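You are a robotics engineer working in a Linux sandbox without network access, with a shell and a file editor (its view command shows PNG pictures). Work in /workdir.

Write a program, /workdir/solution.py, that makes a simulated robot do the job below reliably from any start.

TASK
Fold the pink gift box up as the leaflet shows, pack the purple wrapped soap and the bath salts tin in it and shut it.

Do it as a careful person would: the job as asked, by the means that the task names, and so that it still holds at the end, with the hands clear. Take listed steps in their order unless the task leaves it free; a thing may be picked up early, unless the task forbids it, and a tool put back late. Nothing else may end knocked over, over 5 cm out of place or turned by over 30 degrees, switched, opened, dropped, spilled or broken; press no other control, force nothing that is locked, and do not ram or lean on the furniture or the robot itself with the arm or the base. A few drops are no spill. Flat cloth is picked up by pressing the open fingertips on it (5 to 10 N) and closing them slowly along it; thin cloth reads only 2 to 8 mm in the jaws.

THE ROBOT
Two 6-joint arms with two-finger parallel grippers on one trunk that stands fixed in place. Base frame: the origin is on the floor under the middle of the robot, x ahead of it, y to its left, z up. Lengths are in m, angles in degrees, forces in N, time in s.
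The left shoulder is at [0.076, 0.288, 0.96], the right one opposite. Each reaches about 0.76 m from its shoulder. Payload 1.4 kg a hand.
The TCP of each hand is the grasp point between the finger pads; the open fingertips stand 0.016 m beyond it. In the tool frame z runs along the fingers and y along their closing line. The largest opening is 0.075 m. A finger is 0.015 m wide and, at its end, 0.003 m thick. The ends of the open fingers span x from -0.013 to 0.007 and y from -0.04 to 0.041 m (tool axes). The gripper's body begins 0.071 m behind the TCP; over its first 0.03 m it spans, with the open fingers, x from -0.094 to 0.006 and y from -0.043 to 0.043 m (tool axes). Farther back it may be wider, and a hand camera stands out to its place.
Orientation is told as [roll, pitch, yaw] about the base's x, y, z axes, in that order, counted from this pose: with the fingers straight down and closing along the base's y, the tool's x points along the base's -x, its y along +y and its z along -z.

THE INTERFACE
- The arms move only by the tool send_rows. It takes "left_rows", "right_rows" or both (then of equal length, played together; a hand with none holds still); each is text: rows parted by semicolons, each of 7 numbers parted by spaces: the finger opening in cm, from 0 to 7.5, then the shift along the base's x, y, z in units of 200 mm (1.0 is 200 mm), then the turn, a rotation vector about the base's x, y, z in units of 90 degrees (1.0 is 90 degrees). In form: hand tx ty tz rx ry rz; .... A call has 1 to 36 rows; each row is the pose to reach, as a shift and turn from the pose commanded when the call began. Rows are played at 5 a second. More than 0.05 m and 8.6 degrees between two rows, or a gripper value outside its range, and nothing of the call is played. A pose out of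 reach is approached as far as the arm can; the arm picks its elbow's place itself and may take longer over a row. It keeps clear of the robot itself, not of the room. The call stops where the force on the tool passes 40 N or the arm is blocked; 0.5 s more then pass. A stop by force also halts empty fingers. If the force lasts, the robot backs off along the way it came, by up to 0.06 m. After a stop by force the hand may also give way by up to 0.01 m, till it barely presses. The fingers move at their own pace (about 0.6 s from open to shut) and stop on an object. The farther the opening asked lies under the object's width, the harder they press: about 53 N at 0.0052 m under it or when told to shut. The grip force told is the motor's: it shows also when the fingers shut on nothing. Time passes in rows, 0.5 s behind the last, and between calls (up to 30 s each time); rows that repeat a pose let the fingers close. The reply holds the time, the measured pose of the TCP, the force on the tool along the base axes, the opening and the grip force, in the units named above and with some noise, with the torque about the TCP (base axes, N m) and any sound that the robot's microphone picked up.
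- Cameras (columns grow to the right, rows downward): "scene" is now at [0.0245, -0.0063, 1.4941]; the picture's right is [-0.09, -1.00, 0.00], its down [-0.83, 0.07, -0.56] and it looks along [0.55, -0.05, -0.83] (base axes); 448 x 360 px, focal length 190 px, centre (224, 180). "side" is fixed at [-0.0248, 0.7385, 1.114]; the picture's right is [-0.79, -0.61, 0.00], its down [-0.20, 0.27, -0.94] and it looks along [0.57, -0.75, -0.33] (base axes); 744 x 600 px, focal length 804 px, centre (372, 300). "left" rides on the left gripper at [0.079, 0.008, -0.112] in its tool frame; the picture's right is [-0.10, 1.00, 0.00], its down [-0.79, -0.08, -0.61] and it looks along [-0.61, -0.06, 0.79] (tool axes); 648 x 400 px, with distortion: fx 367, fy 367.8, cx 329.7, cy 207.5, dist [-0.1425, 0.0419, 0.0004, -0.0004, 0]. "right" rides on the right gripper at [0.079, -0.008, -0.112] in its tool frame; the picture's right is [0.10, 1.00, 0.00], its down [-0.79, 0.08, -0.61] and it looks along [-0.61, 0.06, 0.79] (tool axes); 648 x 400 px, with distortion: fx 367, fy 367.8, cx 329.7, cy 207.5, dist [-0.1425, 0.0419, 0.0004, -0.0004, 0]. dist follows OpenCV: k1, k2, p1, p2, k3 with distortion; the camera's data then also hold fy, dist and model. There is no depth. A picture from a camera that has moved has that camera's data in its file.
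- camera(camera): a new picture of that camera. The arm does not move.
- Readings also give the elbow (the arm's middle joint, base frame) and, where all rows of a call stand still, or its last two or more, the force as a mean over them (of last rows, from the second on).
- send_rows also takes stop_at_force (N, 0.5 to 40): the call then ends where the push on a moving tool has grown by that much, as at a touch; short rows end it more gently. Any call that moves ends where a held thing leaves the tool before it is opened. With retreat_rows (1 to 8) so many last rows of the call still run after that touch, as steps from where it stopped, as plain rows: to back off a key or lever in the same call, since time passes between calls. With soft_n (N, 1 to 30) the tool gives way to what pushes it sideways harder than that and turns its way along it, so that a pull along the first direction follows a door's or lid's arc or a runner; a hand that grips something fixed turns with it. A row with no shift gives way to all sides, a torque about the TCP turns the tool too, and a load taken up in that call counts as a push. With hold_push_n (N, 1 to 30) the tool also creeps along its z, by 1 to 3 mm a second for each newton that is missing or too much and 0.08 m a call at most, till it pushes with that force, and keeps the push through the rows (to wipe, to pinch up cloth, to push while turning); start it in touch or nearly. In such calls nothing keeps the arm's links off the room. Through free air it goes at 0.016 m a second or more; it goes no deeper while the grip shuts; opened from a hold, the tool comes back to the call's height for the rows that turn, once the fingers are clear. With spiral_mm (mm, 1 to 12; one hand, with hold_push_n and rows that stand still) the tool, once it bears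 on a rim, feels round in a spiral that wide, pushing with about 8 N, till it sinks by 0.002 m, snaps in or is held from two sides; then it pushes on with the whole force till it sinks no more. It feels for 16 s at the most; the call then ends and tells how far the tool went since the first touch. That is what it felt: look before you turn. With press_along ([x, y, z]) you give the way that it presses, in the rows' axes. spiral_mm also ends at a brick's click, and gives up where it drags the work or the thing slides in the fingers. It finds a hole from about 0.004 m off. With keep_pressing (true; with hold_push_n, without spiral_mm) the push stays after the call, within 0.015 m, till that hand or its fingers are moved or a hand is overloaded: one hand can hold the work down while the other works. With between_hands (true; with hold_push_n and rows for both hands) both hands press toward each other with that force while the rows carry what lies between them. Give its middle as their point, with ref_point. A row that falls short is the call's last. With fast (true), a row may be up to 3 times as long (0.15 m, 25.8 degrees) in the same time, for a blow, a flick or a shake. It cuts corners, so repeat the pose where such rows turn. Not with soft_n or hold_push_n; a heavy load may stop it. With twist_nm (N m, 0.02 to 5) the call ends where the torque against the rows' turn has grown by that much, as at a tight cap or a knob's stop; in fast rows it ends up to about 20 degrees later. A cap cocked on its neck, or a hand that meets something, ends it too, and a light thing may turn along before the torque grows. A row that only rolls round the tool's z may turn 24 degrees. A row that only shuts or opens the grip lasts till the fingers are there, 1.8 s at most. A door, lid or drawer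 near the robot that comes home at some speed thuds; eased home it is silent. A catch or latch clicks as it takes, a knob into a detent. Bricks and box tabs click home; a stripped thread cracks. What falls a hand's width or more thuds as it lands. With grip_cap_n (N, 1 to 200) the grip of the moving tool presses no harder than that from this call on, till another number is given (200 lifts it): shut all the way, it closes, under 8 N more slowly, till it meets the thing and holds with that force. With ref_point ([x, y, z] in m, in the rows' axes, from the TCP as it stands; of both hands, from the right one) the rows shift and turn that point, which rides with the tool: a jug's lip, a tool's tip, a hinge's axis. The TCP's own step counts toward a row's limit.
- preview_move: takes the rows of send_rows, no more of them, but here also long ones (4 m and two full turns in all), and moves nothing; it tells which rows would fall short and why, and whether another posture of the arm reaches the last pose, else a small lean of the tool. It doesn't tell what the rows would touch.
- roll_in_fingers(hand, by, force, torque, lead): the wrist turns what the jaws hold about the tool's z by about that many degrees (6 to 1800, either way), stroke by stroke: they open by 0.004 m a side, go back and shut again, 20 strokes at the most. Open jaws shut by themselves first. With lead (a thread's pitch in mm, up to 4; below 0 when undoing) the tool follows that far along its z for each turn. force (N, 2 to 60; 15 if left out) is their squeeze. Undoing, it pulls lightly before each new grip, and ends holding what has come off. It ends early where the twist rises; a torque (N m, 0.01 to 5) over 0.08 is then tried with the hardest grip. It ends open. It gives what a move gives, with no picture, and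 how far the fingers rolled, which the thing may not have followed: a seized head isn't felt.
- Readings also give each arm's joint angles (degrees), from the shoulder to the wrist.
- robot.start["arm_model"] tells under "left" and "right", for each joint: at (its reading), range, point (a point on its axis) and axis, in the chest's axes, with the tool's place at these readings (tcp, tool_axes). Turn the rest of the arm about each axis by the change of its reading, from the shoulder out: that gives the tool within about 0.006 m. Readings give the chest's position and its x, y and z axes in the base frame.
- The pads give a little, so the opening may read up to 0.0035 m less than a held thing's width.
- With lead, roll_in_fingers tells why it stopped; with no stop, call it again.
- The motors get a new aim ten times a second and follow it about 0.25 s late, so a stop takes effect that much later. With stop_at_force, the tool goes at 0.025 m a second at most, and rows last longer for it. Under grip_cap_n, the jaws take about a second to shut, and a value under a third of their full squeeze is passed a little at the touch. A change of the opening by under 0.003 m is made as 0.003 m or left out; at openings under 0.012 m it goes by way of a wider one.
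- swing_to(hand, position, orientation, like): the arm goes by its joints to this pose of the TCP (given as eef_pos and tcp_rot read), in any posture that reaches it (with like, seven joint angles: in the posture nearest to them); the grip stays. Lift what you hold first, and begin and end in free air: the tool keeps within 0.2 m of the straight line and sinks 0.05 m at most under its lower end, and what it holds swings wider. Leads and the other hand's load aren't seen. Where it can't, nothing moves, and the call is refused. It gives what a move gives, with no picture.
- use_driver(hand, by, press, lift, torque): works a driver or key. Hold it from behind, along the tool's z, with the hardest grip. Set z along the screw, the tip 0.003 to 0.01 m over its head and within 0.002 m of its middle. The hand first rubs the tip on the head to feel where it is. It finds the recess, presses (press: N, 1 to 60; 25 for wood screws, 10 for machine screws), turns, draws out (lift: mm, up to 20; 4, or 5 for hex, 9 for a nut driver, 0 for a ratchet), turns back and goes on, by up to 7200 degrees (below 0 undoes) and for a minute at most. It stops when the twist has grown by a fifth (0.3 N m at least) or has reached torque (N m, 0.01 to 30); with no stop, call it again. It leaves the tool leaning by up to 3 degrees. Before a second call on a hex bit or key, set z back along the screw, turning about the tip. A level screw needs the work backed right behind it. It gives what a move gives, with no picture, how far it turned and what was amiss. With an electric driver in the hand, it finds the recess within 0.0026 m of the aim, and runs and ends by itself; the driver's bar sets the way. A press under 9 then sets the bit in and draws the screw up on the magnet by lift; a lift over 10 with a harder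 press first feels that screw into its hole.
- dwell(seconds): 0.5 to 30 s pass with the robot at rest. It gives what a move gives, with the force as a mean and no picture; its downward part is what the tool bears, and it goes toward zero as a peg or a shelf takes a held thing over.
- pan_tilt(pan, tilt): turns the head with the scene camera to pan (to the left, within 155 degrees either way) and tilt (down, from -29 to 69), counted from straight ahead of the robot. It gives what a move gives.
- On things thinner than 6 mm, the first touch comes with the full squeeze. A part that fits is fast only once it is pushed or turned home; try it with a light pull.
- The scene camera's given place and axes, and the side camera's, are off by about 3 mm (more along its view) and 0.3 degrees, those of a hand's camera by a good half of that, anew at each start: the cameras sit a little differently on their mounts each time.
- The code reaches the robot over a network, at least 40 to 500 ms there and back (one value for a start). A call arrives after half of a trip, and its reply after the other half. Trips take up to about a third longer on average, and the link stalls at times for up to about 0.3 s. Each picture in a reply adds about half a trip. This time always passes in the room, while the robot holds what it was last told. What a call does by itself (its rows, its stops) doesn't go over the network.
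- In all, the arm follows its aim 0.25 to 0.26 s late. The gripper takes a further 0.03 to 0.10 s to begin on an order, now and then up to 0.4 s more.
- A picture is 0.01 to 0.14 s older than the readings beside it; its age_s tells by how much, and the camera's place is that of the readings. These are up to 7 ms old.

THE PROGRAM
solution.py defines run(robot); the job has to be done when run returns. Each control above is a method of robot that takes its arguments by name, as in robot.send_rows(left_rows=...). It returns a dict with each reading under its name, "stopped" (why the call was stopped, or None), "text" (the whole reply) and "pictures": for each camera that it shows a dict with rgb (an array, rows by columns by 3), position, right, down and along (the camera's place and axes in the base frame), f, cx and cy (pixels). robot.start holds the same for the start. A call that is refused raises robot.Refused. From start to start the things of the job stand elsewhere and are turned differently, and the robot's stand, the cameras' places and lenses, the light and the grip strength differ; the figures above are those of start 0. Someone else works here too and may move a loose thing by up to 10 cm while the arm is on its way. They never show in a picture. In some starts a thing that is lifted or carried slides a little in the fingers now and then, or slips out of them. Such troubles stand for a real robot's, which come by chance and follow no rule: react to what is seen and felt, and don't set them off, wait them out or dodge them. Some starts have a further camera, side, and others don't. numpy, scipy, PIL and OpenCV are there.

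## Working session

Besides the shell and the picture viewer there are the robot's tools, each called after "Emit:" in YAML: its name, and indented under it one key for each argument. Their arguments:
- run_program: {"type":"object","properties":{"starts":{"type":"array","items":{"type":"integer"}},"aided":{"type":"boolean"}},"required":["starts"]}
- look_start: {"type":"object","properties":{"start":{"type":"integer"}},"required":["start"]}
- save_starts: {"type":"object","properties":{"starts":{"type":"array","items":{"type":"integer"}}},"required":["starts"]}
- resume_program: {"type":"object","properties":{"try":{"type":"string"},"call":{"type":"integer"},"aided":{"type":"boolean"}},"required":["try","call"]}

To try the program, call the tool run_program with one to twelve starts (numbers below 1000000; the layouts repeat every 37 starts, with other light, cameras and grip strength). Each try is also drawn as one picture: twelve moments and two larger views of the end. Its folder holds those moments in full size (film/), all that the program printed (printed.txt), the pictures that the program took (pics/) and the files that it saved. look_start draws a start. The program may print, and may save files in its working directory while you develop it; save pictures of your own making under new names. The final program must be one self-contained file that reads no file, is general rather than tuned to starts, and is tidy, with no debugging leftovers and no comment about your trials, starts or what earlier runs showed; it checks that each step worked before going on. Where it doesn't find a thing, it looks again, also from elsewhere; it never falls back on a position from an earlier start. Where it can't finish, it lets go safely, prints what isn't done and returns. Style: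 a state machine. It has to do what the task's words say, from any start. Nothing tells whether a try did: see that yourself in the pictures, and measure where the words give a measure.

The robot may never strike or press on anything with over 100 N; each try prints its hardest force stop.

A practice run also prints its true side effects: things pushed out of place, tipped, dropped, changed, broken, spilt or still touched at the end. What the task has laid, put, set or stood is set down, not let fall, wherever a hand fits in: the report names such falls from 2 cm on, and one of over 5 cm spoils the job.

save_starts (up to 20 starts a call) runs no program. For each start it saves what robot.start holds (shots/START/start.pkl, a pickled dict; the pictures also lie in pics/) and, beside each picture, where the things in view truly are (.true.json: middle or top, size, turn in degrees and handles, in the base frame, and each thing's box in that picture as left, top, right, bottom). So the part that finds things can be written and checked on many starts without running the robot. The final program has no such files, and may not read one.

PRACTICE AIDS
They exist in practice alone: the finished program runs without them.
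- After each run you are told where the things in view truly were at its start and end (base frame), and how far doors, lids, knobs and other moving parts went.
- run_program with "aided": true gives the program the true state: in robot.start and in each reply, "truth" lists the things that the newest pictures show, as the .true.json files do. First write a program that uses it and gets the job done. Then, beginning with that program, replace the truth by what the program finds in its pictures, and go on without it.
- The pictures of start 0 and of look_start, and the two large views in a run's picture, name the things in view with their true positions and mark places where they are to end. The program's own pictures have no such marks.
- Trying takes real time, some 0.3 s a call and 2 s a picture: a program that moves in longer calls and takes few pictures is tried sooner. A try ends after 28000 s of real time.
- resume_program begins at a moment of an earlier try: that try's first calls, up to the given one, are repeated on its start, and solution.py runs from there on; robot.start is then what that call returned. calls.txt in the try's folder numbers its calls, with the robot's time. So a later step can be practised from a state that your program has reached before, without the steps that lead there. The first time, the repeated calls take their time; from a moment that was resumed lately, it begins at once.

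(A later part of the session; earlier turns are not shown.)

```bash
cd /workdir; wc -l src/*.py; cat src/35_room.py
```

```text
   136 src/10_geometry.py
   134 src/15_arm.py
   156 src/20_card.py
   191 src/30_vision.py
    90 src/35_room.py
   233 src/40_motion.py
   255 src/50_planner.py
   315 src/60_bench.py
   556 src/70_skills.py
   257 src/75_pack.py
   167 src/80_job.py
   140 src/90_dev.py
  2630 total
# ---------------------------------------------------------------- finding the furniture, the box and the gifts

LEAFLET = SimpleNamespace(width=0.425, height=0.26, back=0.15)
TRAY = np.array([0.19, 0.14])


def patch(xs, ys):
    return np.array([(x, y, 0.0) for x in xs for y in ys])


def template(*parts):
    """Points and weights from pairs of points and their weight in all."""
    return np.vstack([p for p, _ in parts]), np.concatenate([np.full(len(p), w / len(p)) for p, w in parts])


def find_table(view):
    """Frame of the table's near edge, where the dark floor ends."""
    along = np.linspace(-0.45, 0.45, 40)
    image = np.clip((view.colours(1.0)[0] - 135) / 50, -1, 1) * view.clear
    parts = template((patch((0.006, 0.02, 0.04), along), 1), (patch((-0.006, -0.02, -0.04), along), -1))
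    return search([view], [image], *parts, lying(0.3, 0, 0, TABLE), (0.2, 0), 12, turn_step=3)


def find_leaflet(view, table):
    """Frame of the leaflet's foot: paper beyond it, wood before and beside it."""
    half = LEAFLET.width / 2
    sheet = patch((0.03, 0.1, 0.25, 0.5), np.linspace(0.008 - half, half - 0.008, 14))
    beside = patch((0.03, 0.1, 0.25, 0.4), (-half - 0.01, -half - 0.025, half + 0.01, half + 0.025))
    sheet, beside = (p[:, :1] * [LEAFLET.back, 0, LEAFLET.height] + p * EY for p in (sheet, beside))
    parts = template((sheet, -1), (beside, 0.4), (patch((-0.008, -0.022), np.linspace(-half, half, 16)), 0.6))
    r, g, b = view.colours(1.0)
    wood = np.clip(((r + g) / 2 - b - 48) / 15, -1, 1) * view.clear
    return search([view], [wood], *parts, table @ shift((0.4, 0, 0)), (0.14, 0.35), 24, 0.015)


def outline(size, beyond, count=8):
    x, y = np.asarray(size) / 2 + beyond
    return np.r_[patch((-x, x), np.linspace(-y, y, count)), patch(np.linspace(-x, x, count), (-y, y))]


def find_tray(view, table):
    """Frame of the tray: a dark rectangle on the bright table."""
    red = view.colours(1.0)[0]
    bright = np.median(view.read(red, view.project(apply(table, patch(np.linspace(0.03, 0.3, 8), np.linspace(-0.4, 0.4, 20))))[0]))
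    parts = template((outline(TRAY, -0.008), -1), (outline(TRAY, 0.009), 1))
    image = np.clip((red / bright - 0.72) / 0.12, -1, 1) * view.clear
    return search([view], [image], *parts, table @ shift((0.2, -0.05, 0)), (0.16, 0.45), 90, 0.015, 10)


def leaflet_corners(leaflet):
    return apply(leaflet, [(t * LEAFLET.back, y * LEAFLET.width / 2, t * LEAFLET.height) for t in (0, 1) for y in (-1, 1)])


def find_box(view, box, table):
    """Fits the box, folded as it is, to the scene camera's view of the whole table."""
    starts = [relocate([view], box.at(lying(table[0, 3] + 0.15, 0.1, yaw)), (0.2, 0.42), 45, (0.02, 9)) for yaw in range(0, 360, 90)]
    fits = [refine([view], start, 0.01, dict.fromkeys(PANELS, 0.1), (1e-5, 1e-3), (4, 3, 2)) for start in starts]
    return max(fits, key=lambda fit: fit.score)


def ring(radius, count=16):
    return np.array([(p.real, p.imag, 0) for p in radius * way(np.arange(count) * 360 / count)])


class Gift:
    """A thing to pack. tint tells its colour from all others, and marks is the pattern of that colour on its top."""

    def __init__(self, name, size, force, tint, marks):
        self.name, self.size, self.force, self.tint, self.marks = name, np.array(size), force, tint, marks
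        self.round = size[0] == size[1]
        # Its place on the table, or where it lies in the box's frame once it is packed.
        self.place = self.spot = None

    def find(self, views, near, reach):
        """The frame of its top, if the views show it."""
        images = [np.clip(self.tint(*view.colours(1.2)), -1, 1) * view.clear for view in views]
        near = lying(*near[:2], 0, TABLE + 0.003 + self.size[2])
        place, score = search(views, images, *self.marks, near, reach, 0 if self.round else 90, 0.008, 10)
        return place if score > 0.42 else None

    def block(self, place):
        return Block(place, -self.size * [0.5, 0.5, 1], self.size * [0.5, 0.5, 0])


def gifts():
    soap = np.array([0.084, 0.052])
    return [Gift('purple wrapped soap', (*soap, 0.02), 15, lambda r, g, b: np.minimum(b - g - 12, b - g - 0.6 * (r - g)) / 6,
                 template((outline(soap, -0.003), 1), (outline(soap, 0.022), -0.3), (outline(soap, -0.017), -0.3))),
            Gift('bath salts tin', (0.056, 0.056, 0.021), 40, lambda r, g, b: (g - r - 13) / 8,
                 template((ring(0.023), 1), (ring(0.017), 0.3), (ring(0.031), -1)))]
```

```bash
cd /workdir; cat src/75_pack.py src/80_job.py
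```

```text
# ---------------------------------------------------------------- packing and shutting

class Pack:
    """Lifts a gift and sets it down in its half of the box."""
    PATIENCE = 7

    def __init__(self, gift):
        self.gift, self.label = gift, f'pack the {gift.name}'

    def grip(self, o):
        """The tool's pose on the gift, and the gift's place in the tool once the pads have squared it up."""
        gift, level = self.gift, turn(EZ * np.radians(o.roll))
        R = turn(EY * np.radians(o.lean)) @ DOWN
        canted = gift.place[:3, :3] @ level @ turn(EX * np.radians(o.cant))
        deep = gift.size[2] - 0.004 - gift.size[1] / 2 * abs(way(o.cant).imag) - 0.005 * abs(way(o.lean).imag)
        pose = tip_at(canted @ R, gift.place[:3, 3] - EZ * deep)
        return pose, inv(pose) @ frame(canted, gift.place[:3, 3])

    def takes(self, bench):
        gift = self.gift

        def trace(o):
            pose, o.cost = self.grip(o)[0], abs(o.cant) / 40 + abs(o.lean) / 150
            return [raised(backed(pose, 0.02), 0.04), pose]

        options = choices(roll=range(0, 360, 20 if gift.round else 180), lean=(0, -12, 12, -25, 25, -38, 38),
                          cant=(0,) if gift.round else (0, -6, 6, -12, 12))
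        ways = Ways(options, trace, [], 0.068, ignore=('tray', gift.name))
        return [o for arm in bench.arms.values() for o in bench.planner.picks(ways, arm, np.eye(4))]

    def setting(self, box, o):
        spot = np.array([o.half * (36 if self.gift.round else 31), 5, 2.5]) * MM + EZ * self.gift.size[2]
        return box.place @ frame(turn(EZ * np.radians(o.end)), spot) @ inv(self.grip(o)[1])

    def ways(self, bench):
        halves = [-np.sign(gift.spot[0]) for gift in bench.gifts if gift.spot is not None] or (1, -1)
        options = [SimpleNamespace(roll=o.roll, lean=o.lean, cant=o.cant, cost=o.cost, hand=o.arm.hand, errand=o.poses, half=half, end=end)
                   for o in self.takes(bench) for half in halves for end in ((0, 180) if self.gift.round else (90, -90))]

        def trace(o):
            pose = self.setting(bench.box, o)
            o.support = apply(pose, TIP)
            return [raised(pose, 0.062), pose]

        return Ways(options, trace, [bench.box] * 2, self.gift.size[1] + 0.01, touch=('base',), shun=bench.box)

    def plans(self, bench):
        return [[self.ways(bench)], *Shut().plans(bench)]

    def aim(self, bench, o):
        """Hovers over the gift, and follows it till the hand's camera has it where it is expected."""
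        gift = self.gift
        for _ in range(3):
            bench.travel(o.arm, raised(backed(self.grip(o)[0], 0.02), 0.04))
            before, found = gift.place, gift.find([o.arm.picture()], gift.place[:3, 3], 0.025)
            change = 0 if gift.round or found is None else (heading(found) - heading(before) + 90) % 180 - 90
            if found is None or abs(change) > 15:
                break
            gift.place = lying(*found[:2, 3], heading(before) + change, found[2, 3])
            if np.linalg.norm(found[:3, 3] - before[:3, 3]) < 0.01:
                return
        raise Setback(f'the {gift.name} is not where it was')

    def touch_down(self, arm, pose):
        """Lowers the open hand round the gift till a fingertip meets what the gift lies on. Gives the pose just above that."""
        arm.go(backed(pose, 0.02), pose, step=0.012, hold=1)
        arm.settle()
        arm.go(Key(raised(pose, -0.012), push=-2 * EZ), step=0.004, hold=1)
        higher = -0.012 - arm.miss()[2]
        if higher > 0.009:
            raise Setback(f'the fingers do not get round the {self.gift.name}')
        arm.go(Key(raised(pose, higher + 0.001), push=NONE))
        return arm.aim()

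    def do(self, bench, o):
        arm, gift = o.arm, self.gift
        bench.approach(arm, raised(self.setting(bench.box, o), 0.08), 0.068)
        seen_at_box = arm.chain
        bench.planner.things.pop(gift.name, None)
        bench.hunted = gift
        self.aim(bench, o)
        pose, held = self.grip(o)
        pose = self.touch_down(arm, pose)
        arm.go(Key(opening=gift.size[1] - 0.014), hold=7, grip_cap_n=gift.force)
        if not -0.006 < arm.width() - gift.size[1] < 0.009:
            raise Setback(f'the {gift.name} is not in the fingers')
        arm.load = gift.block(held)
        arm.go(raised(pose, 0.03), step=0.012, carrying=True)
        pose = self.setting(bench.box, o)
        bench.travel(arm, raised(pose, 0.062))
        arm.chain = seen_at_box
        arm.go(raised(pose, 0.05), pose, step=0.01, hold=1, carrying=True)
        arm.go(Key(push=-2 * EZ), hold=1, carrying=True)
        if arm.miss()[2] < -0.012:
            arm.go(Key(raised(pose, 0.062), push=NONE), step=0.012, carrying=True)
            bench.travel(arm, raised(self.grip(o)[0], 0.03))
            raise Setback(f'the {gift.name} does not go in')
        arm.load, gift.place = None, pose @ held
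        arm.go(Key(opening=gift.size[1] + 0.01, push=NONE), hold=3, grip_cap_n=200)
        arm.go(raised(pose, 0.08), step=0.015)


class Pull:
    """Hooks a gift that is too far off to be gripped, and draws it nearer."""
    PATIENCE = 5

    def __init__(self, gift):
        self.gift, self.label = gift, f'draw the {gift.name} nearer'

    def poses(self, o):
        place = self.gift.place @ frame(turn(EZ * np.radians(o.roll)))
        R = place[:3, :3] @ turn(EX * np.radians(o.lean)) @ turn(EZ * o.flip * np.pi / 2) @ DOWN
        return [tip_at(R, apply(place, np.array([0, y, z]) * MM)) for y, z in ((42, 30), (42, -11), (-30, -11), (-20, 30))]

    def plans(self, bench):
        def trace(o):
            o.cost, o.errand = o.lean / 150, self.poses(o)
            return o.errand

        away = [roll for roll in (0, 180) if self.gift.place[:2, 1] @ self.gift.place[:2, 3] * way(roll).real > 0]
        options = choices(roll=away, flip=FLIPS, lean=(10, 20, 30, 40, 50))
        return [[Ways(options, trace, [], 0.045, ignore=('tray', self.gift.name), shun=bench.box)]]

    def do(self, bench, o):
        poses, bench.hunted = self.poses(o), self.gift
        bench.travel(o.arm, poses[0], 0.045)
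        o.arm.go(*poses[1:], step=0.008)


class Shut:
    """One hand swings the lid over, while the other keeps the box from sliding and then tucks the flap in."""
    label, PATIENCE = 'shut the lid', 12
    # Angles of the back wall and the lid, the place on the lid that is pushed (mm), and the hand's lean.
    # The trailing finger goes down well behind the back wall, and then comes forward to back it.
    FRESH = [(72, 18, 110, 35), (84, 28, 92, 35), (90, 40, 68, 35), (90, 53, 54, 35), (90, 64, 52, 35)]
    # A lid that has been bent before does not take the back wall along so far.
    BENT = [(54, 52, 67, 35), (58, 58, 67, 35), (65, 68, 55, 35), (70, 76, 50, 35), (80, 70, 52, 35)]
    CLOSING = [(90, 64, 64, 35), (90, 73, 65, 30), (90, 80, 66, 26), (90, 90, 66, 21)]
    # Pushed from the front, the back wall leans out to this angle, where the wings catch on the back ears.
    CAUGHT = 86
    SPRUNG = {'back wall': 52, 'lid': 46, 'flap': 60}

    @staticmethod
    def state(box, wall, lid, flap=None):
        return box.bent({'back wall': wall, 'lid': lid, 'flap': box.angle['flap'] if flap is None else flap})

    def swing(self, box):
        """States of the box, with the place of the leading fingertip and the lean of its hand."""
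        wall, lid = box.angle['back wall'], box.angle['lid']
        if lid > 25:
            first = [(box, box.behind('lid', 0, 190, off), 35) for off in (45, 12, -2)]
        else:
            half = self.state(box, max(wall, (wall + 72) / 2), max(lid, (lid + 18) / 2))
            first = [(state, state.point(0, 255.6, -1.5, 'lid') + box.place[:3, :3] @ [0, off, -0.015], 35)
                     for state, off in ((box, 0.04), (box, 0.01), (half, 0.008))]
        rows = (self.BENT if lid > 25 else self.FRESH) + self.CLOSING
        states = [self.state(box, max(w, wall), max(a, min(lid, 63))) for w, a, _, _ in rows]
        return first + [(state, state.behind('lid', 0, 122.7 + y, -2), lean) for state, (_, _, y, lean) in zip(states, rows)]

    @staticmethod
    def pushing(box, o, point, lean):
        H = box.hinge('back wall')
        x, _, z = apply(inv(H), point) / MM
        return astride(H, o, 90 - lean, x + 1j * z, inner_tip(o, 0.078))

    def tuck(self, box):
        """States of the box, with the place of the shut fingertips."""
        over, on_flap = self.state(box, 90, 63), [self.state(box, 90, *angles) for angles in ((63,), (63, 85), (63, 117), (72, 110))]
        return ([(box, box.point(0, -100, 60))] + [(over, box.point(0, y, z)) for y, z in ((-77, 42), (-112, 55), (-114, 98))]
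                + [(over, over.behind('flap', 0, 314, 18))]
                + [(state, state.behind('flap', 0, 283.6, off)) for state, off in zip(on_flap, (8, 0, 0, 0))])

    def plans(self, bench):
        box = bench.box
        swing, tuck = self.swing(box), self.tuck(box)
        swing = swing[:9:-1] + swing[:10]

        def swinging(o):
            o.cost, o.support = abs(o.tilt) / 150, box.point(0, 0, 0)
            return [self.pushing(box, o, point, lean) for _, point, lean in swing]

        def tucking(o):
            o.cost += 0.6 * max(0.45 - o.R[1, 2], 0)
            return [tip_at(box.place[:3, :3] @ o.R, point) for _, point in tuck]

        return [[Ways(fingertip_options(), tucking, [state for state, _ in tuck], 0.0, touch=('flap', *FRONT)),
                 Ways(choices(flip=FLIPS, tilt=TILTS, y=[0]), swinging, [state for state, _, _ in swing], 0.075,
                      skip=(*BACK_EARS, 'back wall', 'lid', 'flap'))]]

    def held(self, box, holder):
        """The box as the holder has it: slid back onto the trailing finger, with the lid under the leading one."""
        tips = apply(inv(box.place) @ holder.arm.pose(), [inner_tip(holder, 0.078), inner_tip(holder, -0.075)])
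        lead, trail = tips / MM @ [0, 1, 1j]
        slid = np.clip(trail.real - 75.4, -10, 16)
        slope = np.degrees(np.angle(lead - slid - 71.5 - 51.2 * way(self.CAUGHT))) + abs(holder.tilt) / 14
        return box.at(box.place @ shift(EY * slid * MM)).bent({'back wall': self.CAUGHT, 'lid': slope - self.CAUGHT})

    @staticmethod
    def on_flap(state, R):
        """The tool with the corner of its shut fingertips on the flap, and clear of the front wall."""
        inward = state.frames['flap'][:3, 2]
        point = state.point(0, 283.6, -1.5, 'flap') - inward * (np.abs(inward @ R[:, :2]) @ [0.005, 0.003])
        return tip_at(R, point + EZ * max(state.point(0, 0, 59)[2] - point[2], 0))

    def bend_flap(self, box, o, holder):
        """Pushes the flap over till it hangs straight down, following the box as it gives way. Gives the box's state."""
        arm, other, R, back = o.arm, holder.arm, box.place[:3, :3] @ o.R, box.place[:3, 1]
        trim, rest, other.contact = NONE, box.angle['flap'], TIP
        for flap in np.arange(118, rest + 3, -11)[::-1]:
            for attempt in range(4):
                state = self.held(box, holder).bent({'flap': flap})
                pose = self.on_flap(state, R)
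                if attempt and np.linalg.norm(tip_gap(pose, arm.pose())[:3]) < 0.0035:
                    break
                trim = trimmed(trim, arm) if attempt else trim
                push = state.frames['flap'][:3, 2] * 0.07 * min(flap - rest, 50) + trim
                arm.rig.move({arm: [Key(pose, push=push)], other: [Key(push=-0.7 * back * (1 + push @ back) - 1.5 * EZ)]}, step=0.004)
        return state

    @staticmethod
    def sink(arm, most):
        """Presses harder, little by little, till the fingertip is down at its aim."""
        while arm.miss()[2] < 0 and arm.push[2] > -most:
            arm.go(Key(push=arm.push - EZ), hold=1)

    def do(self, bench, o, holder):
        arm, other, rig = o.arm, holder.arm, bench.rig
        R = bench.box.place[:3, :3] @ o.R
        bench.approach(arm, tip_at(R, self.tuck(bench.box)[0][1]), 0.0)
        bench.approach(other, self.pushing(bench.box, holder, *self.swing(bench.box)[0][1:]), 0.075)
        box = bench.box
        swing = [self.pushing(box, holder, point, lean) for _, point, lean in self.swing(box)]
        tuck, back, rest = [tip_at(R, point) for _, point in self.tuck(box)], box.place[:3, 1], box.angle['flap']
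        bench.expect({'back wall': 89, 'lid': 91, 'flap': 87}, {**self.SPRUNG, 'flap': rest},
                     {'back wall': 85, 'lid': 65, 'flap': rest}, low=-15, high=8)
        arm.go(tuck[1], step=0.01)
        other.contact = inner_tip(holder, 0.075)
        other.go(swing[1], step=0.01)
        pushes = ((0.5, 0), (1, 0), (1.5, 0), (2, 0.5), (1.5, 1.5), (0.5, 2.5), (0.7, 2), (0.7, 1.5))
        other.go(*(Key(pose, push=-back * a - EZ * b) for pose, (a, b) in zip(swing[2:9] + swing[8:9], pushes)), step=0.008, hold=1)
        arm.go(*tuck[2:6], step=0.012)
        state = self.bend_flap(box, o, holder)
        lower = [self.on_flap(self.state(state, self.CAUGHT, state.angle['lid'] + more, 118 - 0.8 * more), R) for more in (8, 14.5)]
        rig.move({arm: lower, other: [Key(pose, push=other.push - EZ) for pose in swing[9:11]]}, step=0.003, hold=1)
        other.contact = inner_tip(holder, 0.075)
        self.sink(other, 7)
        away = [Key(push=NONE), shift(-0.015 * back) @ backed(arm.aim(), 0.035)]
        if self.held(box, holder).angle['lid'] + self.CAUGHT < 163:
            bench.expect(self.SPRUNG, bench.box.angle, low=-20, high=20)
            rig.move({arm: away, other: [Key(swing[8], push=NONE), Key()]}, step=0.008)
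            other.go(*swing[7::-1], step=0.015)
            raise Setback('the flap does not go in')
        rig.move({arm: away, other: [Key(push=other.push * EZ - back), Key()]}, step=0.008)
        other.go(Key(swing[11], push=-back - 2.5 * EZ), step=0.004, hold=2)
        self.sink(other, 9)
        rig.wait(30)
        other.go(Key(push=NONE), *swing[7::-1], step=0.015)
# ---------------------------------------------------------------- the state machine

class Job:
    """Each state is a method that returns the next state."""

    def __init__(self, robot):
        self.bench = Bench(Rig(robot))
        self.tries, self.before, self.met = collections.Counter(), {}, set()
        self.skills, self.skill, self.picks, self.leg = [], None, None, None
        self.legs = self.setbacks = self.surveys = 0

    def run(self):
        state = self.start
        while state:
            try:
                state = state()
            except (Setback, ArithmeticError, LookupError, ValueError, cv2.error) as setback:
                state = self.after(setback, state)

    def after(self, setback, state):
        """The state to go on with when another has failed."""
        print(f'Setback: {setback}')
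        self.setbacks += 1
        if state == self.give_up:
            return None
        if self.setbacks > 40:
            return self.give_up
        return self.survey if state in (self.start, self.survey, self.look, self.recover) else self.recover

    def start(self):
        for arm in self.bench.arms.values():
            arm.swing(HOME[arm.hand])
        return self.survey

    def survey(self):
        bench = self.bench
        self.surveys += 1
        if self.surveys > 8:
            return self.give_up
        if bench.planner:
            bench.clear_hands()
        bench.survey((4, -12, 18)[(self.surveys - 1) % 3])
        if not any(arm.calibrated for arm in bench.arms.values()):
            bench.calibrate(bench.arms['left' if bench.box.place[1, 3] > 0 else 'right'])
        return self.look

    def look(self):
        self.bench.look()
        if self.bench.hunted:
            self.bench.find(self.bench.hunted)
        return self.choose

    def stalled(self, name):
        """Whether the last try at a fold added nothing."""
        before = self.before.get(f'fold the {name}')
        return before and self.bench.box.angle[name] < before.angle[name] + 2

    def folded(self, name, good, fair, least, patience):
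        """Whether a fold will do. It should rest at good. Fair is enough once it has stalled, and least when tries are spent."""
        spent = name in self.met or self.tries[f'fold the {name}'] >= patience
        if self.bench.box.angle[name] >= (least if spent else fair if self.stalled(name) else good):
            self.met.add(name)
            return True
        return False

    def open_steps(self):
        """The skills that would further the first step of the leaflet that is not done."""
        bench, angle = self.bench, self.bench.box.angle
        if not bench.locked():
            if angle['front wall'] >= 80:
                return [LockFront()]
            return ([Stroke(name) for name in SIDES if not self.folded(name, 75, 66, 55, 8)]
                    or [Ear(name, 112) for name in FRONT_EARS if not self.folded(name, 52, 46, 38, 2)]
                    + [Ear(name, 156) for name in BACK_EARS if not self.folded(name, 83, 75, 62, 2)]
                    or [RollFront()])
        on_lid = ([Stroke(name) for name in WINGS if not self.folded(name, 87, 83, 80, 9)]
                  or [Stroke(name) for name in ['flap'] if not self.folded(name, 55, 50, 43, 8)])
        loose = [gift for gift in bench.gifts if gift.spot is None]
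        if on_lid and len(loose) == len(bench.gifts):
            return on_lid if angle['base'] > 25 else [RaiseBack()]
        if angle['base'] > 10:
            return [SetDown()]
        for gift in loose:
            if gift.place is None:
                bench.find(gift)
        if loose:
            packs = [Pack(gift) for gift in loose]
            return [pack for pack in packs if any(o.cost < 0.9 for o in pack.takes(bench))][:1] or [Pull(loose[0])]
        return [] if angle['back wall'] > 80 and angle['lid'] > 82 else [Shut()]

    def rate(self, skill):
        """A skill's plans, what they cost where the box now is, and what its earlier tries add to that."""
        plans = skill.plans(self.bench)
        bests = [self.bench.planner.best(roles) for roles in plans]
        return SimpleNamespace(skill=skill, plans=plans, picks=bests[0][1], wear=0.15 * self.tries[skill.label],
                               cost=sum(min(cost, most) for (cost, _), most in zip(bests, DEAREST)))

    def choose(self):
        """Picks the next skill, keeping to the one in hand while it gets on, and has the box moved if that helps."""
        bench = self.bench
        self.skills = self.open_steps()
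        if not self.skills:
            return self.finish
        skills = [skill for skill in self.skills if self.tries[skill.label] < skill.PATIENCE]
        if not skills:
            return self.give_up
        if self.skill and (self.legs or not self.stalled(getattr(self.skill, 'name', None))):
            skills = [skill for skill in skills if skill.label == self.skill.label] or skills
        wishes = [self.rate(skill) for skill in skills]
        best = min(wishes, key=lambda wish: wish.cost + wish.wear)
        self.skill, self.picks = best.skill, best.picks
        if best.cost > 0.5 * sum(map(len, best.plans)) and self.legs < (2 if self.picks else 6):
            wish, self.leg = bench.planner.station(bench.box, wishes, Carry.grips(bench.box), min(best.cost, 6) + best.wear - 0.1)
            if wish:
                self.skill = wish.skill
                return self.carry
        if not self.picks:
            self.tries[self.skill.label] += 1
            raise Setback(f'no way to {self.skill.label}')
        return self.work

    def prepare(self, arms):
        """Calibrates the arms that are new to the work and parks the idle one. Tells whether the plan still holds."""
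        new = [arm for arm in arms if not arm.calibrated]
        for arm in new:
            self.bench.calibrate(arm)
        self.bench.park(*(arm for arm in self.bench.arms.values() if arm is not arms[-1]))
        return not new

    def carry(self):
        if not self.prepare([self.leg.arm]):
            return self.choose
        self.legs += 1
        Carry().do(self.bench, self.leg)
        return self.look

    def work(self):
        if not self.prepare([o.arm for o in self.picks]):
            return self.choose
        self.legs = 0
        self.tries[self.skill.label] += 1
        self.before[self.skill.label] = self.bench.box
        self.skill.do(self.bench, *self.picks)
        return self.look

    def recover(self):
        self.bench.release()
        return self.look

    def finish(self):
        self.bench.clear_hands()
        self.bench.rig.wait(20)
        self.bench.expect({}, Shut.SPRUNG)
        self.bench.look()
        if self.open_steps():
            return self.choose
        self.bench.clear_hands()
        print('The box is folded, packed and shut.')

    def give_up(self):
        print('Not done:', ', '.join(skill.label for skill in self.skills) or 'finding the box', 'and all that follows.')
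        self.bench.release()
        self.bench.clear_hands()


def run(robot):
    Job(robot).run()
```

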